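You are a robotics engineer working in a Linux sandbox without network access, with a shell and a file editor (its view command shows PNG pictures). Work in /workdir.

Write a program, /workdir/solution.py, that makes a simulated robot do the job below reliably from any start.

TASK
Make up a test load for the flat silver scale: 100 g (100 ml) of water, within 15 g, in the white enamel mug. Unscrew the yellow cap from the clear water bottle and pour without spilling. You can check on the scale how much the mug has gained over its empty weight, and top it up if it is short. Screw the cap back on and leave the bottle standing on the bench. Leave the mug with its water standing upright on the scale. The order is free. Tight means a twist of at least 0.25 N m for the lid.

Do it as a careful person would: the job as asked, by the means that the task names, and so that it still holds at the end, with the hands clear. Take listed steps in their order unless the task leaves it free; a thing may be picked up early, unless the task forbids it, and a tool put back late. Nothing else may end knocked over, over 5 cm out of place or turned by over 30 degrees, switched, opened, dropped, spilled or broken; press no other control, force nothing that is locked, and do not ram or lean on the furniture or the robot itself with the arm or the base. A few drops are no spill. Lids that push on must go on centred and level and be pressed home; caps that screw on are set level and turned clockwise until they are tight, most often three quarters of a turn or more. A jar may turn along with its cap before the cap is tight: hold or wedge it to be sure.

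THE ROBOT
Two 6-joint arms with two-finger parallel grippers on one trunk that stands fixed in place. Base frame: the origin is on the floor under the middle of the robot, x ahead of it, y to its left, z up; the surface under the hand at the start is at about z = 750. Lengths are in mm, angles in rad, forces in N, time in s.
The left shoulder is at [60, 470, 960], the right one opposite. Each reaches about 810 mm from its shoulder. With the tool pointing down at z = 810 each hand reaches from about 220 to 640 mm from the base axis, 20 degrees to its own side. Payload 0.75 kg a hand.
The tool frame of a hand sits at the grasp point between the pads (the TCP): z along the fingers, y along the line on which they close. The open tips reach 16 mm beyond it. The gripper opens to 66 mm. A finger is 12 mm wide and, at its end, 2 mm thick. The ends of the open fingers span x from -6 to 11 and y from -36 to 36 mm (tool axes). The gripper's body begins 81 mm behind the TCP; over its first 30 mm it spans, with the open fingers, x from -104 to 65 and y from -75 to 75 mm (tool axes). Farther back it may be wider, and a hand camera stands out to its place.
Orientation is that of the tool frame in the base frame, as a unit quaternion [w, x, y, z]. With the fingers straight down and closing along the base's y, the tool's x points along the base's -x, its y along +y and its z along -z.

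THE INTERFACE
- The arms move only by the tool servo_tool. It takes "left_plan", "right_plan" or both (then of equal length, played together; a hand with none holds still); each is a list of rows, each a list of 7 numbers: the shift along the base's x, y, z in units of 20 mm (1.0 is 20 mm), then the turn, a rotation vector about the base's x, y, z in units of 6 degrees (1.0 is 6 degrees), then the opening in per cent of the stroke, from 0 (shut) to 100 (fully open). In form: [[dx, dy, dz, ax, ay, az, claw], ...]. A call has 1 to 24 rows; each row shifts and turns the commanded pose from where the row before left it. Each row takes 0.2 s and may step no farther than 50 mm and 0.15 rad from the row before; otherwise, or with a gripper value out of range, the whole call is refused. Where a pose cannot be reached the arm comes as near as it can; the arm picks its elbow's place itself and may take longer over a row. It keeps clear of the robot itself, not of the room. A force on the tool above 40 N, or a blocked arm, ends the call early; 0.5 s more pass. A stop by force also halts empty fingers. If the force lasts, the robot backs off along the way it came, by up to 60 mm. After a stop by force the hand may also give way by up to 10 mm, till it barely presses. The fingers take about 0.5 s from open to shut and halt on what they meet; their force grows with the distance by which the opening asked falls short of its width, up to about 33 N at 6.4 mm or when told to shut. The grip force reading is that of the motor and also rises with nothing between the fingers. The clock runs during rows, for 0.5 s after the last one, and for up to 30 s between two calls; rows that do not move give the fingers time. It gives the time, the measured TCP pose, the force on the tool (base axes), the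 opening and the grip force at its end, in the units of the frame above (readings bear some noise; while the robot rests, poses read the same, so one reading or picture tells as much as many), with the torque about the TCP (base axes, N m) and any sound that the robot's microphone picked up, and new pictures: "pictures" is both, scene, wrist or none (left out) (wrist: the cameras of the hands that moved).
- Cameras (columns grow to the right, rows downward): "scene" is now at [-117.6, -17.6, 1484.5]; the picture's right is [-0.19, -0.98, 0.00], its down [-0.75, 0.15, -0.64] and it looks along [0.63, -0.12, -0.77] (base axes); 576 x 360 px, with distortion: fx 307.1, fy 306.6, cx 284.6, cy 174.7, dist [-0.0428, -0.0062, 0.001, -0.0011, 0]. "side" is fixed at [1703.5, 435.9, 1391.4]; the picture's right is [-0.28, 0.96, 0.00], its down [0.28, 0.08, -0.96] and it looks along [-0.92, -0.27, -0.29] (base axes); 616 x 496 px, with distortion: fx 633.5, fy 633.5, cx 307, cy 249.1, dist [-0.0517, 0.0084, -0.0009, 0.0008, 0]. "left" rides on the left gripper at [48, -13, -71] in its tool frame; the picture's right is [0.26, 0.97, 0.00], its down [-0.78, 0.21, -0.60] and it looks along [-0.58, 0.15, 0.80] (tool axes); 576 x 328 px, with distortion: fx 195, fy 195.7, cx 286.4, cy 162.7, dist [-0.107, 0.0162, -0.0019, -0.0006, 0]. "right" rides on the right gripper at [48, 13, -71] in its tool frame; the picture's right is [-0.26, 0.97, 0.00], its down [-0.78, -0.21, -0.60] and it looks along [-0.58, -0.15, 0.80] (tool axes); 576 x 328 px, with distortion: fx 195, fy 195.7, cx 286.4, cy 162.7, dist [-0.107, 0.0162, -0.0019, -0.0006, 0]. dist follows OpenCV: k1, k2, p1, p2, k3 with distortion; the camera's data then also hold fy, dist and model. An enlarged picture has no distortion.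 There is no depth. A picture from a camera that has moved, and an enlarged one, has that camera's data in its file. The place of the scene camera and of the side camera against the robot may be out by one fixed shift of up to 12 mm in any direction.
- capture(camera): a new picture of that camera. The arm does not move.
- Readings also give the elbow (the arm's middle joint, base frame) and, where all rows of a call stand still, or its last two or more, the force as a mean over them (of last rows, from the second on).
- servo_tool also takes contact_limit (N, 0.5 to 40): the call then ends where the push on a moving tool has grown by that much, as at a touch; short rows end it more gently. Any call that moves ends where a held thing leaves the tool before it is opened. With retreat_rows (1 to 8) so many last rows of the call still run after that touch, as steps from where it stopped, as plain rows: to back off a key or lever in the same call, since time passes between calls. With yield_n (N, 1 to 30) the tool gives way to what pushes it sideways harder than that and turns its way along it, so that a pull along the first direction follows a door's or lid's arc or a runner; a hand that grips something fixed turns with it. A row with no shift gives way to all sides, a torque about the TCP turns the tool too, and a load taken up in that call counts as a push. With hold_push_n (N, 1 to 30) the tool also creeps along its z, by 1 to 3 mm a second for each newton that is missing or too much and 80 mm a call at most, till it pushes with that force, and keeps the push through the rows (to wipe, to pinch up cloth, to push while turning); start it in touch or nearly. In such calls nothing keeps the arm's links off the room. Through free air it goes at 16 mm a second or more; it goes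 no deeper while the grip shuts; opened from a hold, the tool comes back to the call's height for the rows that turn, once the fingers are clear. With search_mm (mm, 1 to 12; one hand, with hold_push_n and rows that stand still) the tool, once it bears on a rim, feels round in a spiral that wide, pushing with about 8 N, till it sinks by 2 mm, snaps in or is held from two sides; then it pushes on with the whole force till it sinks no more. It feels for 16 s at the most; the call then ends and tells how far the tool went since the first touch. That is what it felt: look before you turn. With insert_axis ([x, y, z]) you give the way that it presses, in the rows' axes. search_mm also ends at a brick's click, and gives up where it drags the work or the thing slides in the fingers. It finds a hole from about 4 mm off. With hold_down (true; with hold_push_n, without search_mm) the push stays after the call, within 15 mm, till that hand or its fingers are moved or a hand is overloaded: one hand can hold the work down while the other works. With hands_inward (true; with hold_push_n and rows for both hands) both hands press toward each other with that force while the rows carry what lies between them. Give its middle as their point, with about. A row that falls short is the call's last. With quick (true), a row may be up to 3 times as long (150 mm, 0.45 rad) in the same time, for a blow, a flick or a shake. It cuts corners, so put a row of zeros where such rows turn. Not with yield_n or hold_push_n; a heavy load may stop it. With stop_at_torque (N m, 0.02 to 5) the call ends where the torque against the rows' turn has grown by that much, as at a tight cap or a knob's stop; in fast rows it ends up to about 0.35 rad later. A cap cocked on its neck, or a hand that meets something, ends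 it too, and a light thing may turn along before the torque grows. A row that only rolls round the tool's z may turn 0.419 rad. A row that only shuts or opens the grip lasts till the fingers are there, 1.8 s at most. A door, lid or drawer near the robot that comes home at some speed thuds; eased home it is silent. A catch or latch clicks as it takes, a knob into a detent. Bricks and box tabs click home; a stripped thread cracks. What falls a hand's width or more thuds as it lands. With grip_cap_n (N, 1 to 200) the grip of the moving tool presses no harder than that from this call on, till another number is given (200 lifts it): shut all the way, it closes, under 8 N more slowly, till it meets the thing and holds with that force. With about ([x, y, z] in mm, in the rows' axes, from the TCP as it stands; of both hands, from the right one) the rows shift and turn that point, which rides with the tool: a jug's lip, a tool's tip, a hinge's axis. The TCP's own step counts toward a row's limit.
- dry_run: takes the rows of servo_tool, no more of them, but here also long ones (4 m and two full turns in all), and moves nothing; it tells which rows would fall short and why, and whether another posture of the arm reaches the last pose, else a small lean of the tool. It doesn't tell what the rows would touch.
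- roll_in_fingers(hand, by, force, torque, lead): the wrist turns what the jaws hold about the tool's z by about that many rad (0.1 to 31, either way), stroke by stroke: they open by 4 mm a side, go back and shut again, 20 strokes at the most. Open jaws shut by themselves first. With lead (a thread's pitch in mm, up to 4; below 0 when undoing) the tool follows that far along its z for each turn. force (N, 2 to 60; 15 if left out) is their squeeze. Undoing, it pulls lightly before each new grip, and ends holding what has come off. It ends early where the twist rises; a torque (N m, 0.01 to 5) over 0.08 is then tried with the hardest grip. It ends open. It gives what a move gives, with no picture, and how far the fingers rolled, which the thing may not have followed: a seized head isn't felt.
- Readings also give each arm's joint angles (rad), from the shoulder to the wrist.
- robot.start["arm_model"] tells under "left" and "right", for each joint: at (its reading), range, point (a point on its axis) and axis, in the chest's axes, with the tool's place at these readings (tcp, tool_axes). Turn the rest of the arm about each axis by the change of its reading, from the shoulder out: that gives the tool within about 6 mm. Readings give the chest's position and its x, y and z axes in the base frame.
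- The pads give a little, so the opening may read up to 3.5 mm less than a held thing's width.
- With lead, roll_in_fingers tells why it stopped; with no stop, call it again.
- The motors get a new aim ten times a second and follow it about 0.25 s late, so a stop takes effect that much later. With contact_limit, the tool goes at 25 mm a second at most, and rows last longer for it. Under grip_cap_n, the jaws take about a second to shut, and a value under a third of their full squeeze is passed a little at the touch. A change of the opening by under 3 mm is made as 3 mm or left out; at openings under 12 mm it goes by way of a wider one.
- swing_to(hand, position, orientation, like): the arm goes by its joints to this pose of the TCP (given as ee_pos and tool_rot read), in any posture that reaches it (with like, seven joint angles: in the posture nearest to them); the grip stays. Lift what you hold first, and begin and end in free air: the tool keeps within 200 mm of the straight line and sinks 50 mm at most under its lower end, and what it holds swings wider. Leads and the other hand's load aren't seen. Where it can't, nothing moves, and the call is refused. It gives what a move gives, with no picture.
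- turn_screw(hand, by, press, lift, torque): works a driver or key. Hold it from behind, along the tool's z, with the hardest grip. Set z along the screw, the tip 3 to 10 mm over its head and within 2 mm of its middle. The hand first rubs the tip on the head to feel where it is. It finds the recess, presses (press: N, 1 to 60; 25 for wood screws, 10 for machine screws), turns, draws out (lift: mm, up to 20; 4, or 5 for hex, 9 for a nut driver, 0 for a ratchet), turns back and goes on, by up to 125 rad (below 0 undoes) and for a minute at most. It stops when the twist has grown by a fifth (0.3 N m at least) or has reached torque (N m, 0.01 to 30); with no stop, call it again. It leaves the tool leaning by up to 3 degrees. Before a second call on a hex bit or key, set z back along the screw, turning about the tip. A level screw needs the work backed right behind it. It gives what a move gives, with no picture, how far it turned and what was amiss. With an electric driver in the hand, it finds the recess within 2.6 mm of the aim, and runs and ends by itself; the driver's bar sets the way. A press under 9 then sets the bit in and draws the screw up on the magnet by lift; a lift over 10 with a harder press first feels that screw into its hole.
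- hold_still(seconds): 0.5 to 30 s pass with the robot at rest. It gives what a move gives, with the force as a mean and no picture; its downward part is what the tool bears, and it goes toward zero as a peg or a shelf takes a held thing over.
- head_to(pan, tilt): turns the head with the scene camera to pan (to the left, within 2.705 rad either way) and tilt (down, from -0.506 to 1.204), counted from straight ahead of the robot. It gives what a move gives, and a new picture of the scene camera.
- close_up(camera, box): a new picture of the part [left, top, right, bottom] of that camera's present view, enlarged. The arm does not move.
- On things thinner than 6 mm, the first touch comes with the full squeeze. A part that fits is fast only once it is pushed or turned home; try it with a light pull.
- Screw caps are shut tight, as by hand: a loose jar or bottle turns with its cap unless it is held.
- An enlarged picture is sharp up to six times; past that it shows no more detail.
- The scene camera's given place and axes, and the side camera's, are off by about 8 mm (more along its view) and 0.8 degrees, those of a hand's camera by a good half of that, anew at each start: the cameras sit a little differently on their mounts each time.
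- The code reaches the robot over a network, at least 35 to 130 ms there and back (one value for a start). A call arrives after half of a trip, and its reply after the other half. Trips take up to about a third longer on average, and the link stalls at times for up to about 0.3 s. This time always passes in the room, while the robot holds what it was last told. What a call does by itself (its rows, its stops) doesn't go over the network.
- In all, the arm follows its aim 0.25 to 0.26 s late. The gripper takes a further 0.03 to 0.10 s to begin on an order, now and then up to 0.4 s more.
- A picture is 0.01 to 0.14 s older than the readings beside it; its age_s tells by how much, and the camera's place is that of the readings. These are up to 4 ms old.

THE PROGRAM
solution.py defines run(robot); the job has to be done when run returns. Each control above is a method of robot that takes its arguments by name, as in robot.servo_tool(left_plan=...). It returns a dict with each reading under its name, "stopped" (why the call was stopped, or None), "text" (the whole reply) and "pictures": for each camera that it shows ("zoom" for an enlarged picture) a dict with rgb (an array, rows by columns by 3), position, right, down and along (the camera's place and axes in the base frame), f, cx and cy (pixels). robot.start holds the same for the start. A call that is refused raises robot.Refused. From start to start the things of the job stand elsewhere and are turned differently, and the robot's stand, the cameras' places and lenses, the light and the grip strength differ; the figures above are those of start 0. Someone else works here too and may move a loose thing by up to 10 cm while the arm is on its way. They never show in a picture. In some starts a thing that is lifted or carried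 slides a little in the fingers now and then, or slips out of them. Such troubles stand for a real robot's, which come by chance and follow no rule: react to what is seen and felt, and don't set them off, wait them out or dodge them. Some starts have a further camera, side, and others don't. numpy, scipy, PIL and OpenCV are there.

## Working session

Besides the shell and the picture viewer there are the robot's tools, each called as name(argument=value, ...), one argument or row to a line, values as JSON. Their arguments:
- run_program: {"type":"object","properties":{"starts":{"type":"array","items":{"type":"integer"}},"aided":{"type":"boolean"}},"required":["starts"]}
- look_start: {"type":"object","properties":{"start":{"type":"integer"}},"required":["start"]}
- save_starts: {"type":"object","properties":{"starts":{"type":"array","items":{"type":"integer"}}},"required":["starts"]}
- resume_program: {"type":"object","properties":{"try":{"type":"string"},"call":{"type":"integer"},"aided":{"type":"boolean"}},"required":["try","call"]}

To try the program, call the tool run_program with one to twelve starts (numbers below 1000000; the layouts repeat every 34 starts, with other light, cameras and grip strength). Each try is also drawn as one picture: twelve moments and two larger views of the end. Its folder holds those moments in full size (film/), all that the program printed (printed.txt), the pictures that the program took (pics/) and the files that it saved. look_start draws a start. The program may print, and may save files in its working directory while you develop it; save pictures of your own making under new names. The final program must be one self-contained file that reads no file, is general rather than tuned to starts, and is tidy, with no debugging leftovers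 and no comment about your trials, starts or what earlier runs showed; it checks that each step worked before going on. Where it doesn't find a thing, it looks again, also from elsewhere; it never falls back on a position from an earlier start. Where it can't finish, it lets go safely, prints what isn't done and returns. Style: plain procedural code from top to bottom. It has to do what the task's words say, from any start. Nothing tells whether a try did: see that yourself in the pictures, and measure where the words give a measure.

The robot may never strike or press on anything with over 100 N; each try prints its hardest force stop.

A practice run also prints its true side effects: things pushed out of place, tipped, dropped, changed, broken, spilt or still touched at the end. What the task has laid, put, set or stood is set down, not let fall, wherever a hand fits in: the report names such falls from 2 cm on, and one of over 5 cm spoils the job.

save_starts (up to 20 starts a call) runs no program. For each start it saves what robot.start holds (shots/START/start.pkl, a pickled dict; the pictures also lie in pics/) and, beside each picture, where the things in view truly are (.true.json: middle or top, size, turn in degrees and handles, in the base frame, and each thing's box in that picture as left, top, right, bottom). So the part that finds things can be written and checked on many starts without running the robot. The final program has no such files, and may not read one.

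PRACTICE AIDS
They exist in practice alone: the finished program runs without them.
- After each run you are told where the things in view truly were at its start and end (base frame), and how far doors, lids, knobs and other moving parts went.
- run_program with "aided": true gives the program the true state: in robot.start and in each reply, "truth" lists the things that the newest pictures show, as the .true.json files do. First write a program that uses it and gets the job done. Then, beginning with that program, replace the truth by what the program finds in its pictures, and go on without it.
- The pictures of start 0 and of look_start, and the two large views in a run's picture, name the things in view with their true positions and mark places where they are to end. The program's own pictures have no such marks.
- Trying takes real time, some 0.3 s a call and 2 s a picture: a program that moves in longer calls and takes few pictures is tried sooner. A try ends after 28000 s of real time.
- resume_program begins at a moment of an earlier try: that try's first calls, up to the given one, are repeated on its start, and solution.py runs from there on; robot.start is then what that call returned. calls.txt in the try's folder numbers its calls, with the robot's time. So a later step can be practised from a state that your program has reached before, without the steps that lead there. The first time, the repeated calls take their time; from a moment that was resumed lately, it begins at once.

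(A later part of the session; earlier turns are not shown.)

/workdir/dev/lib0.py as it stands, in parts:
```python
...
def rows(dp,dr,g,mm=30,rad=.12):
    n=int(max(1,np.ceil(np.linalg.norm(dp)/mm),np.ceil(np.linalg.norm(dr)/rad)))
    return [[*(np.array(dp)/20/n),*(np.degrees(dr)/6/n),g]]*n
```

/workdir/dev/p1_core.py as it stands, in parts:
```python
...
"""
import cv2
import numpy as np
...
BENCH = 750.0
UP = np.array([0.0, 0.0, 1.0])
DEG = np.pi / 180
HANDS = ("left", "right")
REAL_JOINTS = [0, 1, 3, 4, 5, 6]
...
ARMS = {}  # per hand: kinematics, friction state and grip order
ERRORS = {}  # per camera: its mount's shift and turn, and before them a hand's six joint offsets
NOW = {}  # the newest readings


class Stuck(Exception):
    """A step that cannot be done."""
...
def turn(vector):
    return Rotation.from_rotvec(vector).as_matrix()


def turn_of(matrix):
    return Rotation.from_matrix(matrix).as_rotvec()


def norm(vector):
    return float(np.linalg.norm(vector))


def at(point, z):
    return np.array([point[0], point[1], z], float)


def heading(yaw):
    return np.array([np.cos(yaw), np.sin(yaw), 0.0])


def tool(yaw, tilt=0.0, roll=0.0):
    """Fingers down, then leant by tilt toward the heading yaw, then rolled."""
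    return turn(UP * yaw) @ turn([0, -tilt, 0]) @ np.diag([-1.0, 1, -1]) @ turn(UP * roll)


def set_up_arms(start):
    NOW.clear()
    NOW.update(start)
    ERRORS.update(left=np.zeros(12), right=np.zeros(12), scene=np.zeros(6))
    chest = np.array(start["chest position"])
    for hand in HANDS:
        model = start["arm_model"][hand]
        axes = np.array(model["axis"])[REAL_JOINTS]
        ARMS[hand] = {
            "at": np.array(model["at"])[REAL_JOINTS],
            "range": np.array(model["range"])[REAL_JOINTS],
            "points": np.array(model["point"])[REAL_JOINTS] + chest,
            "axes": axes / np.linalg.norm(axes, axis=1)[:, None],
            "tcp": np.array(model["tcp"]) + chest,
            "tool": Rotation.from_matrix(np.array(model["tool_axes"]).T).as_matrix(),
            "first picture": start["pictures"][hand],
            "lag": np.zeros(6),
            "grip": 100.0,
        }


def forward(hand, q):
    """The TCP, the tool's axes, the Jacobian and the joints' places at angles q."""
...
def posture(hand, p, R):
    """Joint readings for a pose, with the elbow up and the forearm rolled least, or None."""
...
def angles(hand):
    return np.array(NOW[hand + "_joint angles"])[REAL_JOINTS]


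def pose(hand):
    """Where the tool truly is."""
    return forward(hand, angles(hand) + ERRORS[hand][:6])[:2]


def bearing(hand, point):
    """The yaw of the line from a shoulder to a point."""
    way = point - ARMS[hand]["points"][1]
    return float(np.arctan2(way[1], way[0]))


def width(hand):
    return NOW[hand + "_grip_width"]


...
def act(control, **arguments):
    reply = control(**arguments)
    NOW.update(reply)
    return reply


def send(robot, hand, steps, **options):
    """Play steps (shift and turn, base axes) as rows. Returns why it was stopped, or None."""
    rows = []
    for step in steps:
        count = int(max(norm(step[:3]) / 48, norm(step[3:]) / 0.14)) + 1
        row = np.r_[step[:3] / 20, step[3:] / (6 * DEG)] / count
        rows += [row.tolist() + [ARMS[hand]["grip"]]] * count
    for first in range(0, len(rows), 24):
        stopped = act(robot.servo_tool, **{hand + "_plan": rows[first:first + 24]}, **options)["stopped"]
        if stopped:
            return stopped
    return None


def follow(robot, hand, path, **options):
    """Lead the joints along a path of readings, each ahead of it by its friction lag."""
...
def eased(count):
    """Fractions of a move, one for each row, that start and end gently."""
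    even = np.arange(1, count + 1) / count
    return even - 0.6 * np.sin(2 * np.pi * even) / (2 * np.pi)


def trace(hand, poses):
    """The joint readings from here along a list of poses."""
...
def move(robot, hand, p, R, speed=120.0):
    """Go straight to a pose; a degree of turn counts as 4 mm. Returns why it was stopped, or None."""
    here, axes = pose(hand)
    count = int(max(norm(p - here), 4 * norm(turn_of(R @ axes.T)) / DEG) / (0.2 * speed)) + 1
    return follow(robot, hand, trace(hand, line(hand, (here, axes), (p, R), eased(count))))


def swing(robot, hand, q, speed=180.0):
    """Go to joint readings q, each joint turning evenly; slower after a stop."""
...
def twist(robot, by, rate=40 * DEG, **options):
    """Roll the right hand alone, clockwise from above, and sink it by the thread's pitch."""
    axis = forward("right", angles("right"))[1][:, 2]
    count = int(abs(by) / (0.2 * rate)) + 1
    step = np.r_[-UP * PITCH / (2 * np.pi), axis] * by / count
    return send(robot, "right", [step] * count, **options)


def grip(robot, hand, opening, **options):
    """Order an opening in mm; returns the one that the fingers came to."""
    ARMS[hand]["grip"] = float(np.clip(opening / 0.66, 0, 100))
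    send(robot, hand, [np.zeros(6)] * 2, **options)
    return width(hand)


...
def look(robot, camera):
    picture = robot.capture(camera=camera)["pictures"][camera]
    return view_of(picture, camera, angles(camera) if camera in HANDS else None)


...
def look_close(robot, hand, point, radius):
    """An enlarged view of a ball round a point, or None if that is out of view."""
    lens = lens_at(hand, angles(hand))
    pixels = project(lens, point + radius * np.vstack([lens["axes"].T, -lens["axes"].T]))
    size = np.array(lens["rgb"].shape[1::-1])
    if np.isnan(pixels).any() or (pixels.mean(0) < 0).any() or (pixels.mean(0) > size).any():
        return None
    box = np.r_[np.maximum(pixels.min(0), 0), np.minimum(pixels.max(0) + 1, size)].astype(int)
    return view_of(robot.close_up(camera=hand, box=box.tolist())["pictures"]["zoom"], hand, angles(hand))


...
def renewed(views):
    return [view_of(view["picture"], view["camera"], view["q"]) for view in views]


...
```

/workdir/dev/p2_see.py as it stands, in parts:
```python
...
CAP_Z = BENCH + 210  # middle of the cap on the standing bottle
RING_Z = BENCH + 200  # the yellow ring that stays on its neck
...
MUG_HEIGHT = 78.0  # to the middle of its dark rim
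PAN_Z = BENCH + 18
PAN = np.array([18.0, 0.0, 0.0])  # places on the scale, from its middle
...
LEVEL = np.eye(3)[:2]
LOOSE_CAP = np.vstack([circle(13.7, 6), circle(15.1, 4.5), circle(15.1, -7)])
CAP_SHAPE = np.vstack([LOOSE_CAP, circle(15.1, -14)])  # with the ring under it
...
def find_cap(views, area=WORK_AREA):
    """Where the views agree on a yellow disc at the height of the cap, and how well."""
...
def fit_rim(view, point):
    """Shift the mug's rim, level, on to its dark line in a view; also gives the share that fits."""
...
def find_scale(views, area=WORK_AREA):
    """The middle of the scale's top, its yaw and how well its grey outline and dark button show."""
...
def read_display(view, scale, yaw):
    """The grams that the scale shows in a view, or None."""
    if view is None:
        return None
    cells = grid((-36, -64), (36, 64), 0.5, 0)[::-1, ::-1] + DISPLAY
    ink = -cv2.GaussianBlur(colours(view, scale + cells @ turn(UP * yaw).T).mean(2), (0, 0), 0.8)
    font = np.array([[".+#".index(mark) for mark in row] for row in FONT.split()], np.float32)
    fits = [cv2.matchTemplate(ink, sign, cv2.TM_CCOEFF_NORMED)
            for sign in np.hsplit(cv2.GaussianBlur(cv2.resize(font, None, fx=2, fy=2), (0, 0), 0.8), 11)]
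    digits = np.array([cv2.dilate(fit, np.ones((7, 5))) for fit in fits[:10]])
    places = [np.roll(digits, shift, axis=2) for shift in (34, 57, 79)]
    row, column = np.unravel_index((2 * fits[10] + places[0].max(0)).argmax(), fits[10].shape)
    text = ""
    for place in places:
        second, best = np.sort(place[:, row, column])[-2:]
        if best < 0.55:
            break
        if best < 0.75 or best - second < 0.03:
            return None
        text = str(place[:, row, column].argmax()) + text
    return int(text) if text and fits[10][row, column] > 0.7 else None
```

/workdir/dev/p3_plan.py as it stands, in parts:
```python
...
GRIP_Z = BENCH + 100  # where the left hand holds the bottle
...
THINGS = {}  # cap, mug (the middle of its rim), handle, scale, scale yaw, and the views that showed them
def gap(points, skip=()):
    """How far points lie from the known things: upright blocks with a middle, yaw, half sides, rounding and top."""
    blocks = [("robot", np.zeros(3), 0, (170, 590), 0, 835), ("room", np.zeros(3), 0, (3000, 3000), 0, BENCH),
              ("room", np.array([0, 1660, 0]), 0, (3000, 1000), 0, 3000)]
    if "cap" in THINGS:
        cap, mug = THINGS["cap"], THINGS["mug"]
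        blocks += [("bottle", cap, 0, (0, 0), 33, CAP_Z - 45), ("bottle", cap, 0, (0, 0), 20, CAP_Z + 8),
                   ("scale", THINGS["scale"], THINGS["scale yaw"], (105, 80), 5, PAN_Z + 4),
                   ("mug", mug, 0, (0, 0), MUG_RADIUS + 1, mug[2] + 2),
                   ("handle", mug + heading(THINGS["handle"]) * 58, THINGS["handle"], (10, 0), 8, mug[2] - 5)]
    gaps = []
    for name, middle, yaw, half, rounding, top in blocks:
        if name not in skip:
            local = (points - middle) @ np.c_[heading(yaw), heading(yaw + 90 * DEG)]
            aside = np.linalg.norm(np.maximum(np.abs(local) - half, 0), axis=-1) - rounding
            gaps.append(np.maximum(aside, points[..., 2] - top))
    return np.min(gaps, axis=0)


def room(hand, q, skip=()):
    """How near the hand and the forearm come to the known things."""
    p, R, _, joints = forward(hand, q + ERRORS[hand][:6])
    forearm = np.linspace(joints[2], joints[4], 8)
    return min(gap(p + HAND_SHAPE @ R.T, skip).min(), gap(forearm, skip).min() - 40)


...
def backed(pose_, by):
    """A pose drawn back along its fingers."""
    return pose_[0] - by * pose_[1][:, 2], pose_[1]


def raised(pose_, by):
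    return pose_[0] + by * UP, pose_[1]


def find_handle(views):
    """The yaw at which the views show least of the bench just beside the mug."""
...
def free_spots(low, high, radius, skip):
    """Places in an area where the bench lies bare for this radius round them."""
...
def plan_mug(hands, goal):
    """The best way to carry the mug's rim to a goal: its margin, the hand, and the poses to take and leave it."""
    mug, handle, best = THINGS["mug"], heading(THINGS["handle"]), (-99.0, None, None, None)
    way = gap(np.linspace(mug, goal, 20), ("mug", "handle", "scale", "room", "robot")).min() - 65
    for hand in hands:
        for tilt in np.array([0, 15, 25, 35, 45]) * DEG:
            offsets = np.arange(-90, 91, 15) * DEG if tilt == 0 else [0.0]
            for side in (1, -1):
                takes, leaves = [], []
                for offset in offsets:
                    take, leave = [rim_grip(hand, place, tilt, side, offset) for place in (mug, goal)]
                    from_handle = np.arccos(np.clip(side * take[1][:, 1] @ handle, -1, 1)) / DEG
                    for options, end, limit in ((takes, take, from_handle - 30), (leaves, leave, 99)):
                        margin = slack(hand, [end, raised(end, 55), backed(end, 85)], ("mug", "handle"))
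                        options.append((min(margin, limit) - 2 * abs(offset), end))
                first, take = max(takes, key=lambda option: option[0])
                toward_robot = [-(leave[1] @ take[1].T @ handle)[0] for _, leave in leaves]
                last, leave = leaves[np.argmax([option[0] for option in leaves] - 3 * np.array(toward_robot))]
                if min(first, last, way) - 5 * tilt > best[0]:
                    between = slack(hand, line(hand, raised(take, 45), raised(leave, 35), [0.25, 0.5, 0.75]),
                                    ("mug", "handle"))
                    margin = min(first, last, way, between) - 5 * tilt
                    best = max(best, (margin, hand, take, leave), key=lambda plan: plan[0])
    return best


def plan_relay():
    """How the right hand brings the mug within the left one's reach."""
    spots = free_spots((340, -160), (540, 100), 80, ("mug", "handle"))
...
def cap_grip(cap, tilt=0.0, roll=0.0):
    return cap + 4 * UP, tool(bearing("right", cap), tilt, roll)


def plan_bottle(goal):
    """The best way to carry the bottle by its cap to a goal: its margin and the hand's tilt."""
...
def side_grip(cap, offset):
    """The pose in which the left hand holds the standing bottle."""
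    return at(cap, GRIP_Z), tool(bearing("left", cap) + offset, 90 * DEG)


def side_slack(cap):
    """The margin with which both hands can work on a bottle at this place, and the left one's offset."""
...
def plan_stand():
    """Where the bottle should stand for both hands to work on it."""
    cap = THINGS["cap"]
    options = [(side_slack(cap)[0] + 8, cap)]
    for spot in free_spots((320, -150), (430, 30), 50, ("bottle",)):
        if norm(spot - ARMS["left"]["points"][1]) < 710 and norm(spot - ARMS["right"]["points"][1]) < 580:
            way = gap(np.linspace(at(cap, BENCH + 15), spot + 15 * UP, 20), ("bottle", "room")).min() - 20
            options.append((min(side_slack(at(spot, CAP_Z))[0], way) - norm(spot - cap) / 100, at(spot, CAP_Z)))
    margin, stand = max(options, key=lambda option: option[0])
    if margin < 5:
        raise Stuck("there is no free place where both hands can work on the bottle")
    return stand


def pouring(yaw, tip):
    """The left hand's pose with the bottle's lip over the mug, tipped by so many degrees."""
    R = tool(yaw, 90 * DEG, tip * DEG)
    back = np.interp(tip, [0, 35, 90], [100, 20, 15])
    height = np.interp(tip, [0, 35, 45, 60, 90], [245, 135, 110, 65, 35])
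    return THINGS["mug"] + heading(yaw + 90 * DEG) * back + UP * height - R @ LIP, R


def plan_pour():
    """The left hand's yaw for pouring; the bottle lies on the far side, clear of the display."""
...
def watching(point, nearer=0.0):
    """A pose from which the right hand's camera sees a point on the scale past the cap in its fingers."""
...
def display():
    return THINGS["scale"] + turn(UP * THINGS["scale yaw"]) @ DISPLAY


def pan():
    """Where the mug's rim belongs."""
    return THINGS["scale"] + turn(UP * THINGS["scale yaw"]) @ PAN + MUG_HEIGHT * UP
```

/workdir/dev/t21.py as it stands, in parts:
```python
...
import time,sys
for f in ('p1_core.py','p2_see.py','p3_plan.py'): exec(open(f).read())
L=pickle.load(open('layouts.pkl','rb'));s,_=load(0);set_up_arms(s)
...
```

```bash
cd /workdir/dev; python3 - <<'E'
import re
s=open('p1_core.py').read()
s=s.replace('''NOW = {}  # the newest readings
''','''NOW = {}  # the newest readings
HELD = {}  # per hand that carries something: its name, the fingers' width and a pose in which it can be set down
''')
s=s.replace('''        stopped = act(robot.servo_tool, **{hand + "_plan": rows[first:first + 24]}, **options)["stopped"]
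        if stopped:
''','''        stopped = act(robot.servo_tool, **{hand + "_plan": rows[first:first + 24]}, **options)["stopped"]
        if hand in HELD and width(hand) < 0.4 * HELD[hand]["width"]:
            raise Stuck("the %s slipped out of the %s hand" % (HELD.pop(hand)["name"], hand))
        if stopped:
''')
s=s.replace('''    """An enlarged view of a ball round a point, or None if that is out of view."""''','''    """An enlarged view of a ball round a point; the whole view if that lies outside it."""''')
s=s.replace('''(pixels.mean(0) > size).any():
        return None''','''(pixels.mean(0) > size).any():
        return look(robot, hand)''')
s=s.replace('''    NOW.clear()
''','''    NOW.clear()
    HELD.clear()
''')
open('p1_core.py','w').write(s)
s=open('p2_see.py').read()
s=s.replace('''    if view is None:
        return None
''','').replace('''    return best



def fit_ring''','''    return best


def fit_ring''')
open('p2_see.py','w').write(s)
s=open('p3_plan.py').read()
s=s.replace('''    if "cap" in THINGS:
''','''    if "cap" not in THINGS:
        blocks.append(("room", np.array([600, 0, 0]), 0, (400, 480), 0, CAP_Z + 8))
    else:
''')
s=s.replace("np.arange(-90, 91, 15) * DEG if tilt == 0","np.arange(-75, 76, 15) * DEG if tilt == 0")
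s=s.replace("free_spots((320, -150), (430, 30), 50,","free_spots((290, -150), (430, 30), 50,")
s=s.replace('''    """Where the mug's rim belongs."""
    return THINGS["scale"] + turn(UP * THINGS["scale yaw"]) @ PAN + MUG_HEIGHT * UP''','''    """Where the mug's rim belongs; a little off the middle where the left hand needs room to pass it."""
    middle = THINGS["scale"] + turn(UP * THINGS["scale yaw"]) @ PAN
    return middle + heading(25 * DEG) * np.interp(middle[1], [80, 160], [18, 0]) + MUG_HEIGHT * UP''')
s=s.replace('''    return at(cap, GRIP_Z), tool(bearing("left", cap) + offset, 90 * DEG)''','''    return backed((at(cap, GRIP_Z), tool(bearing("left", cap) + offset, 90 * DEG)), 2)''')
open('p3_plan.py','w').write(s)
E
cat > p4_task.py <<'E'


# ------------------------------------------------- getting about and looking

STATIONS = [(330, 300, 1030, -10, -10, 0), (420, 250, 1020, -45, -25, 0), (470, 130, 1030, -40, 5, -60),
            (335, 50, 1020, -57, -5, -110), (390, 75, 1020, -50, 0, 70), (450, 110, 1030, -75, 25, 0),
            (250, 300, 1140, -45, -20, 0)]  # x, y, z, yaw, tilt and roll of the left hand; the right one mirrors them


def travel(robot, hand, p, R):
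    """Swing through free air to a pose, rising over what is in the way."""
    start, goal = angles(hand), posture(hand, p, R)
    if goal is None:
        raise Stuck("the %s hand cannot reach %s" % (hand, np.round(p)))
    ends = [(forward(hand, q)[0], room(hand, q)) for q in (start, goal)]
    rise, routes = np.array([0, -DEG, 0, 0, 0, 0]), []
    for first, last in sorted(itertools.product((0, 10, 20, 35), repeat=2), key=sum):
        stops = [start, start + first * rise, goal + last * rise, goal]
        spare = min(room(hand, q) - min(45, *[gap_ + 0.3 * norm(forward(hand, q)[0] - end) for end, gap_ in ends])
                    for a, b in zip(stops, stops[1:]) for q in np.linspace(a, b, int(norm(b - a) / 0.06) + 1))
        routes.append((spare, stops))
        if spare > -5:
            break
    stops = max(routes, key=lambda route: route[0])[1]
    for a, b in zip(stops, stops[1:]):
        if norm(b - a) > 0:
            swing(robot, hand, b, speed=220)


def park(robot, hand):
    """Hold a hand high on its own side, fingers down."""
    spot = np.array([320, 400 if hand == "left" else -400, 1060.0])
    travel(robot, hand, spot, tool(bearing(hand, spot)))


def survey(robot):
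    """Pictures of the bench from both hands and the head, each time from somewhat elsewhere."""
    NOW["surveys"] = NOW.get("surveys", -1) + 1
    views, shift = [], NOW["surveys"] % 3 * np.array([-20, 20, 15])
    for hand, side in zip(HANDS, (1, -1)):
        for x, y, z, yaw, tilt, roll in STATIONS:
            p = (shift + [x, y, z]) * [1.0, side, 1]
            travel(robot, hand, p, tool(yaw * side * DEG, tilt * DEG, roll * side * DEG))
            views.append(look(robot, hand))
        park(robot, hand)
    return views + [look(robot, "scene")]


def calibrate_arms(robot):
    """Returns the views that it used."""
    park(robot, "right")
    park(robot, "left")
    views = []
    for _ in range(3):
        views = views[-15:] + survey(robot)
        if calibrate(views):
            return renewed(views[-15:])
    raise Stuck("the cameras could not be calibrated on the bench")


def find_things(robot, views=None):
    """Find the bottle, the mug and the scale, in a new survey if need be."""
    for _ in range(3):
        THINGS.clear()
        views = views or survey(robot)
        cap, cap_strength = find_cap(views)
        scale, yaw, scale_strength = find_scale(views)
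        mug, mug_strength = max((find_mug(views, z + MUG_HEIGHT) for z in (BENCH, PAN_Z)), key=lambda found: found[1])
        if cap_strength > 0.6 and scale_strength > 2 and mug_strength > 0.9:
            THINGS.update({"cap": cap, "mug": mug, "handle": 0.0, "scale": scale, "scale yaw": yaw,
                           "views": views, "places seen": [cap, mug]})
            THINGS["handle"] = find_handle(views)
            return
        views = None
    raise Stuck("the bottle, the mug and the scale were not all found")


def spot_mug(robot, hand):
    """Measure the mug with a hand's camera; returns how far it is from where it was thought to be."""
    view, old = look(robot, hand), THINGS["mug"]
    mug, share = fit_rim(view, find_mug([view], old[2], (old[:2] - 30, old[:2] + 30))[0])
    if share < 0.3 or norm(mug - old) > 25:
        raise Stuck("the mug is not where it was")
    THINGS["mug"] = mug
    return mug - old


def spot_cap(robot, hand):
    """Measure the cap on the standing bottle with a hand's camera."""
    old = THINGS["cap"]
    cap, share = fit_yellow(look_close(robot, hand, old, 45), old, CAP_SHAPE, LEVEL)
    if share < 0.55 or norm(cap - old) > 20:
        raise Stuck("the bottle is not where it was")
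    THINGS["cap"] = cap


# ------------------------------------------------------- arranging the things

def take_hold(robot, hand, name, least, most):
    """Shut the fingers on a thing that is so many mm wide."""
    if not least < grip(robot, hand, 0) < most:
        raise Stuck("the %s hand did not get hold of the %s" % (hand, name))
    HELD[hand] = {"name": name, "width": width(hand), "rest": pose(hand)}


def set_down(robot, hand, p, R):
    """Lower what a hand holds till it stands, with the tool at about this pose."""
    reach(robot, hand, p + 22 * UP, R, speed=70, within=6)
    stalls = 0
    for _ in range(16):
        before = pose(hand)[0][2]
        move(robot, hand, at(p, before - 5), R, speed=25)
        after = pose(hand)[0][2]
        stalls = stalls + 1 if before - after < 2 else 0
        if stalls >= (2 if after < p[2] + 8 else 4):
            return
    raise Stuck("the %s hand found nothing to set its load on" % hand)


def release(robot, hand, opening):
    HELD.pop(hand, None)
    grip(robot, hand, opening)


def withdraw(robot, hand, by):
    """Draw a hand back along its fingers."""
    here = pose(hand)
    reach(robot, hand, *backed(here, by), speed=70, within=8)


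def carry(robot, hand, leave, lift):
    """Lift what a hand holds, take it over and set it down."""
    start = pose(hand)
    height = max(start[0][2], leave[0][2]) + lift
    for p, R in (start, leave):
        reach(robot, hand, at(p, height), R, speed=80, within=6)
    set_down(robot, hand, *leave)


def move_mug(robot, hand, take, leave):
    """Carry the mug by its rim from one pose of the hand to another."""
    grip(robot, hand, 44)
    travel(robot, hand, *backed(take, 85))
    for back in (80, 40):
        reach(robot, hand, *backed(take, back), speed=70, within=4)
        take = take[0] + spot_mug(robot, hand), take[1]
    reach(robot, hand, *take, speed=50, within=2)
    take_hold(robot, hand, "mug", 1, 10)
    carry(robot, hand, leave, 22)
    release(robot, hand, 36)
    spin = leave[1] @ take[1].T
    THINGS["mug"] = leave[0] + spin @ (THINGS["mug"] - take[0])
    THINGS["handle"] += turn_of(spin)[2]
    reach(robot, hand, *backed(leave, 70), speed=70, within=6)
    spot_mug(robot, hand)
    park(robot, hand)


def take_cap(robot, tilt, roll):
    """Bring the right hand to the cap on the bottle and grip it."""
    grip(robot, "right", 56)
    travel(robot, "right", *backed(cap_grip(THINGS["cap"], tilt, roll), 60))
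    for back in (55, 30):
        reach(robot, "right", *backed(cap_grip(THINGS["cap"], tilt, roll), back), speed=70)
        spot_cap(robot, "right")
    reach(robot, "right", *cap_grip(THINGS["cap"], tilt, roll), speed=50, within=1.5)
    take_hold(robot, "right", "cap", 26, 35)


def move_bottle(robot, goal):
    """Carry the shut bottle by its cap."""
    margin, tilt = plan_bottle(goal)
    if margin < 0:
        raise Stuck("the right hand cannot carry the bottle")
    take_cap(robot, tilt, 0)
    carry(robot, "right", cap_grip(goal, tilt), 22)
    release(robot, "right", 56)
    THINGS["cap"] = goal
    reach(robot, "right", *backed(cap_grip(goal, tilt), 55), speed=70, within=6)
    spot_cap(robot, "right")
    park(robot, "right")


def arrange(robot):
    """Get the mug on to the scale and the bottle to where both hands can work on it."""
    for _ in range(5):
        if norm(THINGS["mug"] - pan()) < 22:
            stand = plan_stand()
            if norm(stand - THINGS["cap"]) > 1:
                move_bottle(robot, stand)
            return
        plan = plan_mug(HANDS, pan())
        if plan[0] < 15:
            plan = max(plan, plan_relay(), key=lambda option: option[0])
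        aside = np.array([335, -400, CAP_Z])
        if plan[0] < 10 and norm(THINGS["cap"] - aside) > 100:
            spots = free_spots(aside[:2] - 45, aside[:2] + 90, 50, ("bottle",))
            if len(spots):
                move_bottle(robot, at(min(spots, key=lambda spot: norm(spot - aside)), CAP_Z))
                continue
        if plan[0] < 0:
            break
        move_mug(robot, *plan[1:])
    raise Stuck("there is no way to bring the mug to the scale")


# -------------------------------------------------------------------- the cap

def hold_bottle(robot):
    """Grip the standing bottle round its waist with the left hand."""
    offset = side_slack(THINGS["cap"])[1]
    grip(robot, "left", 66)
    travel(robot, "left", *raised(backed(side_grip(THINGS["cap"], offset), 70), 110))
    for back in (70, 55):
        reach(robot, "left", *backed(side_grip(THINGS["cap"], offset), back), speed=70, within=2.5)
        spot_cap(robot, "left")
    reach(robot, "left", *backed(side_grip(THINGS["cap"], offset), 48), speed=40, within=1.5)
    reach(robot, "left", *side_grip(THINGS["cap"], offset), speed=35, within=2)
    take_hold(robot, "left", "bottle", 50, 64)


def unscrew(robot):
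    """Leaves the cap in the right hand, above the neck."""
    for _ in range(3):
        take_cap(robot, 0, 158 * DEG)
        twist(robot, -316 * DEG)
        p, R = pose("right")
        before = p[2] - pose("left")[0][2]
        move(robot, "right", p + 25 * UP, R, speed=30)
        if pose("right")[0][2] - pose("left")[0][2] > before + 14:
            reach(robot, "right", p + 55 * UP, R, speed=70, within=8)
            return
        move(robot, "right", *backed(pose("right"), -15), speed=30)
        release(robot, "right", 56)
        withdraw(robot, "right", 50)
    raise Stuck("the cap did not come off")


def spot_ring(robot, R):
    """Measure the open neck with the right hand's camera, past the cap in its fingers."""
    for _ in range(3):
        old = at(THINGS["cap"], RING_Z)
        reach(robot, "right", old + 52 * UP - 34 * R[:, 0], R, speed=70)
        ring, share = fit_ring(look_close(robot, "right", old, 45), old)
        if share > 0.3:
            THINGS["cap"] = at(ring, CAP_Z)
            if norm(ring - old) < 8:
                return
    raise Stuck("the bottle's neck was not found")


def seat_cap(robot, R):
    """Set the cap on the neck; says whether it sank over it."""
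    spot_ring(robot, R)
    p, axes = pose("right")
    guess = p + 5 * axes[:, 2]
    cap, share = fit_yellow(look_close(robot, "right", guess, 26), guess, LOOSE_CAP, np.eye(3))
    if share < 0.4:
        raise Stuck("the cap does not sit right in the fingers")
    goal = THINGS["cap"] + 2.4 * UP - R @ axes.T @ (cap - p)
    reach(robot, "right", goal + 30 * UP, R, speed=50)
    reach(robot, "right", goal + 16 * UP, R, speed=40, within=0.8)
    for height in (8, 3, 0):
        move(robot, "right", goal + height * UP, R, speed=20)
    send(robot, "right", [np.r_[-2 * UP, 0, 0, 0]] * 2)
    return pose("right")[0][2] < goal[2] + 5.5


def tighten(robot):
    """Turn the cap clockwise till it is tight or the wrist is at its end; returns the turn and whether it is tight."""
    first = angles("right")[5]
    twist(robot, 250 * DEG, stop_at_torque=0.35)
    while True:
        tight = abs(NOW["right_ft_torque"][2]) > 0.55
        if tight or angles("right")[5] < -166 * DEG:
            return first - angles("right")[5], tight
        twist(robot, 6 * DEG)


def screw_on(robot):
    """Put the cap in the right hand on the bottle, which stands in the open left hand, and tighten it."""
    R = tool(bearing("right", THINGS["cap"]), 0, -156 * DEG)
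    travel(robot, "right", THINGS["cap"] + 50 * UP - 34 * R[:, 0], R)
    spot_ring(robot, R)
    reach(robot, "left", *backed((at(THINGS["cap"], GRIP_Z), pose("left")[1]), 2), speed=30, within=2)
    take_hold(robot, "left", "bottle", 50, 64)
    for _ in range(5):
        if seat_cap(robot, R):
            turned, tight = tighten(robot)
            if turned > 200 * DEG:
                break
            twist(robot, -turned)
        reach(robot, "right", pose("right")[0] + 35 * UP, R, speed=40, within=8)
    else:
        raise Stuck("the cap did not go on the neck")
    for _ in range(3):
        release(robot, "right", 56)
        reach(robot, "right", *backed(pose("right"), 50), speed=70, within=8)
        spot_cap(robot, "right")
        if tight:
            return
        take_cap(robot, 0, -156 * DEG)
        tight = tighten(robot)[1]
    raise Stuck("the cap did not get tight")


# ------------------------------------------------------------------ the water

def read_scale(robot):
    return read_display(look_close(robot, "right", display(), 45), THINGS["scale"], THINGS["scale yaw"])


def weigh(robot):
    """The scale's reading once it is steady."""
    last = None
    for attempt in range(12):
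        grams = read_scale(robot)
        if grams is None:
            reach(robot, "right", *watching(display(), nearer=(25, -25, 0)[attempt % 3]), within=10)
        elif last is not None and abs(grams - last) <= 1:
            return grams
        else:
            act(robot.hold_still, seconds=1.2)
        last = grams
    raise Stuck("the scale cannot be read")


def tip_over(robot, yaw, start, end):
    """Tip the bottle smoothly from one angle to another."""
    tips = start + (end - start) * eased(int(abs(end - start) / 3) + 1)
    follow(robot, "left", trace("left", [pouring(yaw, tip) for tip in tips]))


def run_water(robot, yaw, tip, grams, target):
    """Tip the bottle on, step by step, till the scale is about to show the target; returns the last angle."""
    first, rate, then = grams, 0.0, NOW["clock"]
    for _ in range(150):
        wanted = np.clip((target - grams) / 4, 3, 11)
        if grams + rate > target or tip > 100:
            break
        if grams < first + 2:
            tip += 3 if tip < 54 else 1.5 if wanted > 6 else 0.7
        elif rate < wanted:
            tip += 1 if wanted > 6 else 0.5
        elif rate > 2 * wanted:
            tip -= 1
        move(robot, "left", *pouring(yaw, tip), speed=60)
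        new = read_scale(robot)
        if new is None or not -4 < new - grams < 40:
            break
        grams, rate, then = new, (new - grams) / (NOW["clock"] - then), NOW["clock"]
    move(robot, "left", *pouring(yaw, tip - 10), speed=200)
    return tip


def fill_mug(robot, yaw):
    """Pour from the bottle, upright beside the mug, till the mug has gained 100 g."""
    mug = THINGS["mug"]
    travel(robot, "right", *watching(mug))
    spot_mug(robot, "right")
    THINGS["mug"] = mug
    reach(robot, "right", *watching(display()), within=10)
    grams = weigh(robot)
    if grams < 30:
        raise Stuck("the mug does not rest on the scale")
    empty, tip = NOW.setdefault("empty", grams), 0
    try:
        for _ in range(8):
            if grams > empty + 92:
                return
            if tip > 90:
                break
            start = max(tip + 5, 30)
            tip_over(robot, yaw, tip, start)
            tip = run_water(robot, yaw, start, grams, empty + 99) - 10
            grams = weigh(robot)
        raise Stuck("no more water came")
    finally:
        if "left" in HELD:
            tip_over(robot, yaw, tip, 0)


def pour(robot):
    """Take the open bottle to the mug, fill that, and stand the bottle back in the open hand."""
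    rest, yaw = HELD["left"]["rest"], plan_pour()
    park(robot, "right")
    try:
        reach(robot, "left", *raised(rest, 135), speed=70, within=10)
        reach(robot, "left", *pouring(yaw, 0), speed=100, within=10)
        fill_mug(robot, yaw)
    finally:
        park(robot, "right")
        if "left" in HELD:
            reach(robot, "left", *raised(rest, 135), speed=100, within=10)
            set_down(robot, "left", *rest)
            release(robot, "left", 66)


# -------------------------------------------------------------------- the job

def clear_hands(robot):
    """Set down what the hands hold, open them and take them away."""
    for hand in ("right", "left"):
        if hand in HELD and norm(pose(hand)[0] - HELD[hand]["rest"][0]) > 12:
            p, R = HELD[hand]["rest"]
            reach(robot, hand, at(p, max(pose(hand)[0][2], p[2] + 22)), R, speed=70, within=10)
            set_down(robot, hand, p, R)
        release(robot, hand, 66 if width(hand) > 45 else 46)
        if room(hand, angles(hand)) < 30:
            withdraw(robot, hand, 70)
            reach(robot, hand, *raised(pose(hand), max(0, 960 - pose(hand)[0][2])), within=15)
        park(robot, hand)


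def check(robot):
    """Says whether the mug holds enough; the bottle must stand shut and the mug on the scale."""
    travel(robot, "right", *backed(cap_grip(THINGS["cap"]), 60))
    spot_cap(robot, "right")
    travel(robot, "right", *raised(watching(display()), 60))
    gained = weigh(robot) - NOW["empty"]
    park(robot, "right")
    print("The mug on the scale holds %d g of water, and the bottle is shut." % gained)
    return gained


def run(robot):
    set_up_arms(robot.start)
    THINGS.clear()
    find_things(robot, calibrate_arms(robot))
    for _ in range(5):
        try:
            arrange(robot)
            hold_bottle(robot)
            unscrew(robot)
            try:
                pour(robot)
            finally:
                screw_on(robot)
            clear_hands(robot)
            check(robot)
            return
        except Stuck as trouble:
            print("Trouble:", trouble)
            clear_hands(robot)
            find_things(robot)
E
sed -i 's/^import cv2$/import itertools\n\nimport cv2/' p1_core.py
cat > devrun.py <<'E'

import pickle, time, traceback, functools
np.set_printoptions(precision=1,suppress=True,linewidth=220)
LOGF=open('log.txt','a');DEPTH=[0];CALLS=[0];TRUE={}
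def log(*a):
    print('%4d %4.0f'%(CALLS[0],NOW.get('clock',0)),' '*DEPTH[0],*a,file=LOGF,flush=True)
def short(x):
    if isinstance(x,np.ndarray): return str(x) if x.ndim==1 else '[tilt%.0f]'%(np.arccos(np.clip(-x[2,2],-1,1))/DEG) if x.shape==(3,3) else '[..]'
    if isinstance(x,(float,np.floating)): return '%.2f'%x
    if isinstance(x,tuple): return '('+' '.join(short(y) for y in x)+')'
    if isinstance(x,(list,dict)): return '..'
    return str(x) if isinstance(x,(str,int,bool,np.bool_)) or x is None else ''
def save(name):
    pickle.dump(dict(ARMS=ARMS,ERRORS=ERRORS,HELD=HELD,THINGS={k:v for k,v in THINGS.items() if k!='views'},extra={k:NOW[k] for k in('empty','surveys') if k in NOW}),open('%s.pkl'%name,'wb'))
def load(robot,run_,name):
    K=pickle.load(open('/workdir/runs/%s/%s.pkl'%(run_,name),'rb'));ARMS.update(K['ARMS']);ERRORS.update(K['ERRORS']);HELD.update(K['HELD']);THINGS.update(K['THINGS']);NOW.update(robot.start);NOW.update(K['extra'])
    import glob
    THINGS['views']=pickle.load(open(sorted(glob.glob('/workdir/runs/%s/views*.pkl'%run_))[-1],'rb'))['views']
def note_truth(T):
    out=[]
    for t in T or []:
        if t['name'] in ('water bottle','lid','enamel mug','fruit scale'):
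            v=np.r_[t['centre'],t.get('yaw',0),t.get('tilt',0)]
            if t['name'] not in TRUE or np.abs(TRUE[t['name']]-v)[[0,1,2,4]].max()>1.5:
                TRUE[t['name']]=v;out.append('%s %s y%d t%d'%(t['name'].split()[-1],v[:3].astype(int),v[3],v[4]))
    if out: log('   TRUTH',' | '.join(out))
class Spy:
    def __init__(s,robot): s.r=robot;s.start=robot.start;s.Refused=robot.Refused
    def __getattr__(s,n):
        def f(**k):
            r=getattr(s.r,n)(**k);CALLS[0]+=1
            if r.get('stopped'): log('   STOP',r['stopped'][:260])
            for l in r['text'].split('\n'):
                if 'sound' in l or 'heard' in l or 'short' in l: log('   TEXT',l[:200])
            if r.get('pictures'): note_truth(r.get('truth'))
            return r
        return f
def wrap(name,enter=True,state=False,keep=False,shot=False):
    f=globals()[name]
    def g(*a,**k):
        args=' '.join(short(x) for x in a)
        if keep: save('%s_%d'%(name,CALLS[0]))
        if enter: log('>',name,args)
        DEPTH[0]+=1
        try: r=f(*a,**k)
        except Exception as e:
            DEPTH[0]-=1;log('!',name,type(e).__name__,e);raise
        DEPTH[0]-=1
        extra=''
        if state:
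            h=a[1] if len(a)>1 and isinstance(a[1],str) else 'right';p,R=pose(h)
            extra='@%s w%.1f F%s T%.2f'%(p,width(h),np.array(NOW[h+'_wrist_force']).round(),NOW[h+'_ft_torque'][2])
        if not enter or state or r is not None: log('=',name,'' if enter else args,'->',short(r),extra)
        if shot and AIDED[0]: a[0].capture(camera='scene')
        return r
    globals()[name]=g
AIDED=[False]
for n in 'arrange move_mug move_bottle hold_bottle unscrew pour fill_mug screw_on clear_hands check'.split(): wrap(n,keep=True)
for n in 'take_cap survey calibrate_arms park run_water spot_ring'.split(): wrap(n)
for n in 'set_down take_hold release'.split(): wrap(n,enter=False,state=True,shot=True)
for n in 'twist seat_cap tighten'.split(): wrap(n,enter=False,state=True)
for n in 'find_cap find_scale find_handle plan_mug plan_bottle plan_stand plan_pour spot_mug fit_rim fit_ring read_scale weigh'.split(): wrap(n,enter=False)
_fy=fit_yellow
def fit_yellow(view,point,shape,free):
    r=_fy(view,point,shape,free)
    if 'cap' in THINGS: log('= fit_yellow',view['camera'],r[0],'%.2f'%r[1],r[0]-point)
    return r
_fm=find_mug
def find_mug(views,*a):
    r=_fm(views,*a)
    if len(views)>1: log('= find_mug',short(r))
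    return r
_reach=reach
def reach(robot,hand,p,R,**k):
    c=CALLS[0]
    try: _reach(robot,hand,p,R,**k)
    finally:
        if CALLS[0]-c>4 or norm(pose(hand)[0]-p)>k.get('within',3): log('  reach',hand,p,'calls',CALLS[0]-c,'miss',pose(hand)[0]-p,'F',np.array(NOW[hand+'_wrist_force']).round())
_cal=calibrate
def calibrate(views):
    r=_cal(views);log('cal',r,NOW.get('cal'),*[ERRORS[h]*([57.3]*6+[1]*3+[57.3]*3) for h in HANDS]);return r
_ft=find_things
def find_things(robot,views=None):
    try: _ft(robot,views)
    finally:
        if 'views' in THINGS: pickle.dump(dict(ARMS=ARMS,ERRORS=ERRORS,views=THINGS['views'],truth=dict(TRUE)),open('views%04d.pkl'%CALLS[0],'wb'))
_run=run
def run(robot):
    AIDED[0]=bool(robot.start.get('truth'));note_truth(robot.start.get('truth'))
    try: (globals().get('resume') or _run)(Spy(robot))
    except Exception: log(traceback.format_exc());print(traceback.format_exc()[-300:])
E
cat > build.sh <<'E'
cd /workdir/dev; cat p1_core.py p2_see.py p3_plan.py p4_task.py "$@" > ../solution.py; python3 -c "import ast;ast.parse(open('../solution.py').read())"
E
sh build.sh devrun.py; python3 t21.py 4 14 16 21 24 13 9
```

```text
4: direct right m33 tilt45 to [414.  77.] hd174; stand [ 290. -135.]  carry m40 t0 side m14 off-12 L647; pour -35 m23 q[ 33.  35. 127.  -2. -71. -84.] watch m40 1.4s
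14: direct left m37 tilt35 to [414.  79.] hd163; stand [ 290. -135.]  carry m40 t0 side m14 off-12 L647; pour -45 m23 q[ 28.  37. 121. -19. -68. -78.] watch m40 1.4s
16: direct right m16 tilt35 to [464.  64.] hd-147; stand [320. -90.]  carry m39 t15 side m26 off-12 L617; pour -30 m23 q[ 33.  38. 118.   4. -66. -87.] watch m40 1.1s
21: (direct 5) relay right m18 tilt25 to [340. -85.] hd166; direct left m37 tilt35 to [463.  93.] hd187; stand [320. -75.]  carry m39 t15 side m28 off-12 L604; pour -30 m23 q[ 29.  36. 122.  -1. -68. -85.] watch m40 2.0s
24: direct left m38 tilt25 to [350. 200.] hd186; stand [ 365. -105.]  carry m39 t15 side m19 off0 L651; pour -35 m23 q[ 14.  31. 149. -21. -90. -85.] watch m40 1.6s
13: direct left m39 tilt15 to [330. 250.] hd71; stand [ 305. -105.]  carry m39 t15 side m22 off-12 L625; pour -35 m16 q[ -0.  31. 154. -35. -94. -88.] watch m40 1.9s
9: (direct 13) relay right m37 tilt35 to [340. -70.] hd172; direct left m37 tilt35 to [460. 108.] hd193; stand [320. -90.]  carry m39 t15 side m27 off-12 L617; pour -30 m23 q[ 27.  36. 124.  -3. -70. -84.] watch m40 2.1s
```

```bash
cd /workdir/dev; cat > t24.py <<'E'
from common import *
import time
for f in ('p1_core.py','p2_see.py','p3_plan.py','p4_task.py'): exec(open(f).read())
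def swing(robot,hand,q,speed=0):
    a=np.zeros(7);a[REAL_JOINTS]=q;NOW[hand+'_joint angles']=a;print(hand,(q/DEG).round(),forward(hand,q)[0])
look=lambda r,h: None
s,_=load(0);set_up_arms(s);t=time.time();park(None,'right');park(None,'left');survey(None);print(time.time()-t)
def swing(robot,hand,q,speed=0):
    a=np.zeros(7);a[REAL_JOINTS]=q;NOW[hand+'_joint angles']=a;cnt.append(q[2]/DEG)
for k in range(12):
    cnt=[];ERRORS['left'][:6]=np.random.randn(6)*[0.025, 0.007, 0.007, 0.045, 0.04, 0.04];ERRORS['right'][:6]=-ERRORS['left'][:6];survey(None);print(len(cnt),min(cnt))
E
python3 t24.py
```

```text
right [ 15. -17. 108.  -0.  89.  -0.] [ 320. -400. 1060.]
left [ 15. -17. 108.  -0.  89.  -0.] [ 320.  400. 1060.]
left [30. -1. 98.  3. 93. 20.] [ 330.  300. 1030.]
left [ 34.  31.  57.  -5. 117. -13.] [ 420.  250. 1020.]
left [40. 25. 44.  0. 96. 60.] [ 454.4  142.9 1121.4]
left [40. 35. 44.  0. 96. 60.] [ 470.  130. 1030.]
left [ 57.  26.  45.   0. 105. 110.] [ 325.1   65.1 1106.3]
left [ 57.  36.  45.   0. 105. 110.] [ 335.   50. 1020.]
left [ 50.  24.  47.  -0.  99. -70.] [ 378.3   89.  1108.5]
left [ 50.  34.  47.  -0.  99. -70.] [ 390.   75. 1020.]
left [ 37.  11.  71.  16.  69. -41.] [ 433.9  122.2 1120.6]
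left [ 37.  21.  71.  16.  69. -41.] [ 450.  110. 1030.]
left [ 43.  -6.  83.  -1. 122.  -3.] [ 250.  300. 1140.]
left [ 15. -17. 108.  -0.  89.  -0.] [ 320.  400. 1060.]
right [30. -1. 98.  3. 93. 20.] [ 330. -300. 1030.]
right [ 34.  31.  57.  -5. 117. -13.] [ 420. -250. 1020.]
right [40. 25. 44.  0. 96. 60.] [ 454.4 -142.9 1121.4]
right [40. 35. 44.  0. 96. 60.] [ 470. -130. 1030.]
right [ 57.  26.  45.   0. 105. 110.] [ 325.1  -65.1 1106.3]
right [ 57.  36.  45.   0. 105. 110.] [ 335.  -50. 1020.]
right [ 50.  24.  47.  -0.  99. -70.] [ 378.3  -89.  1108.5]
right [ 50.  34.  47.  -0.  99. -70.] [ 390.  -75. 1020.]
right [ 37.  11.  71.  16.  69. -41.] [ 433.9 -122.2 1120.6]
right [ 37.  21.  71.  16.  69. -41.] [ 450. -110. 1030.]
right [ 43.  -6.  83.  -1. 122.  -3.] [ 250. -300. 1140.]
right [ 15. -17. 108.  -0.  89.  -0.] [ 320. -400. 1060.]
0.6763098239898682Traceback (most recent call last):
  File "/workdir/dev/t24.py", line 11, in <module>
    cnt=[];ERRORS['left'][:6]=np.random.randn(6)*[0.025, 0.007, 0.007, 0.045, 0.04, 0.04];ERRORS['right'][:6]=-ERRORS['left'][:6];survey(None);print(len(cnt),min(cnt))
                                                                                                                                  ~~~~~~^^^^^^
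  File "<string>", line 43, in survey
  File "<string>", line 14, in travel
Stuck: the left hand cannot reach [ 230.  320. 1155.]
```

```bash
cd /workdir/dev; python3 - <<'E'
s=open('p4_task.py').read()
s=s.replace("(420, 250, 1020, -45, -25, 0)","(420, 250, 1020, -45, -23, 0)").replace("(250, 300, 1140, -45, -20, 0)","(250, 300, 1140, -45, -15, 0)")
s=s.replace("min(45, *[gap_","min(35, *[gap_")
s=s.replace('''            p = (shift + [x, y, z]) * [1.0, side, 1]
            travel(robot, hand, p, tool(yaw * side * DEG, tilt * DEG, roll * side * DEG))
            views.append(look(robot, hand))
''','''            station = (shift + [x, y, z]) * [1.0, side, 1], tool(yaw * side * DEG, tilt * DEG, roll * side * DEG)
            if posture(hand, *station) is not None:
                travel(robot, hand, *station)
                views.append(look(robot, hand))
''')
open('p4_task.py','w').write(s)
E
python3 t24.py | tail -14; sh build.sh devrun.py
```

```text
right [ 15. -17. 108.  -0.  89.  -0.] [ 320. -400. 1060.]
0.52608323097229
16 53.861337562637466
15 61.51428742180944
18 43.811764051687724
16 54.14853122817044
15 61.793699172170925
18 43.92552367565619
16 54.07482154034958
15 61.395897554380674
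18 43.205385221384645
16 53.9240360555113
15 61.19786025158364
18 43.80615860056731
```

run_program(
  starts=[0,3],
  aided=true,
)

```text
start 0: the program ran to its end; ended at 539 s after 343 calls; force stops 0; side effects: none; picture: runs/019_start0/film.png
truly, at the start (base frame, mm): water bottle middle [396.0, -175.0, 856.0], turned -65.0 degrees; enamel mug middle [335.0, -19.0, 790.0], turned 63.0 degrees; fruit scale pan top [401.0, 250.0, 768.0], turned -90.0 degrees; lid middle [396.0, -175.0, 960.0], turned -65.0 degrees; fruit scale tare button middle [297.0, 195.0, 769.0], slid to -0.0 (shut 0.0, open 2.0); fruit scale middle [383.0, 250.0, 759.0], turned -90.0 degrees
truly, at the end (base frame, mm): water bottle middle [333.0, -81.0, 856.0], turned -51.0 degrees; enamel mug middle [398.0, 258.0, 808.0], turned 93.0 degrees; fruit scale pan top [401.0, 250.0, 768.0], turned -90.0 degrees; fruit scale middle [383.0, 250.0, 759.0], turned -90.0 degrees; lid middle [333.0, -81.0, 960.0], turned -51.0 degrees; fruit scale tare button middle [297.0, 195.0, 769.0], slid to -0.0 (shut 0.0, open 2.0)
truly, parts that move: fruit scale tare button slides from 0 (shut) to 2 (open) mm: -0 at the start, -0 to -0 on the way, -0 at the end
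Trouble: the bottle is not where it was
Trouble: the bottle is not where it was
Trouble: the bottle is not where it was
Trouble: the bottle is not where it was
Trouble: the bottle is not where it was

start 3: the program ran to its end; ended at 178 s after 99 calls; force stops 0; side effects: none; picture: runs/019_start3/film.png
truly, at the start (base frame, mm): water bottle middle [683.0, -209.0, 856.0], turned -74.0 degrees; enamel mug middle [483.0, 44.0, 790.0], turned -173.0 degrees; fruit scale pan top [592.0, 200.0, 768.0], turned -90.0 degrees; lid middle [683.0, -209.0, 960.0], turned -74.0 degrees; fruit scale tare button middle [488.0, 145.0, 769.0], slid to -0.0 (shut 0.0, open 2.0)
truly, at the end (base frame, mm): water bottle middle [683.0, -209.0, 856.0], turned -74.0 degrees; enamel mug middle [483.0, 44.0, 790.0], turned -173.0 degrees; fruit scale pan top [592.0, 200.0, 768.0], turned -90.0 degrees; lid middle [683.0, -209.0, 960.0], turned -74.0 degrees; fruit scale tare button middle [488.0, 145.0, 769.0], slid to -0.0 (shut 0.0, open 2.0)
truly, parts that move: fruit scale tare button slides from 0 (shut) to 2 (open) mm: -0 at the start, -0 to -0 on the way, -0 at the end; left packing bench drawer slides from 0 (shut) to 885 (open) mm: 0 at the start, 0 to 0 on the way, 0 at the end
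^^^^^^^^^
  File "solution.py", line 1383, in find_things
    try: _ft(robot,views)
         ~~~^^^^^^^^^^^^^
  File "solution.py", line 929, in find_things
    raise Stuck("the bottle, the mug and the scale were not all found")
<run_path>.Stuck: the bottle, the mug and the scale were not all found
```

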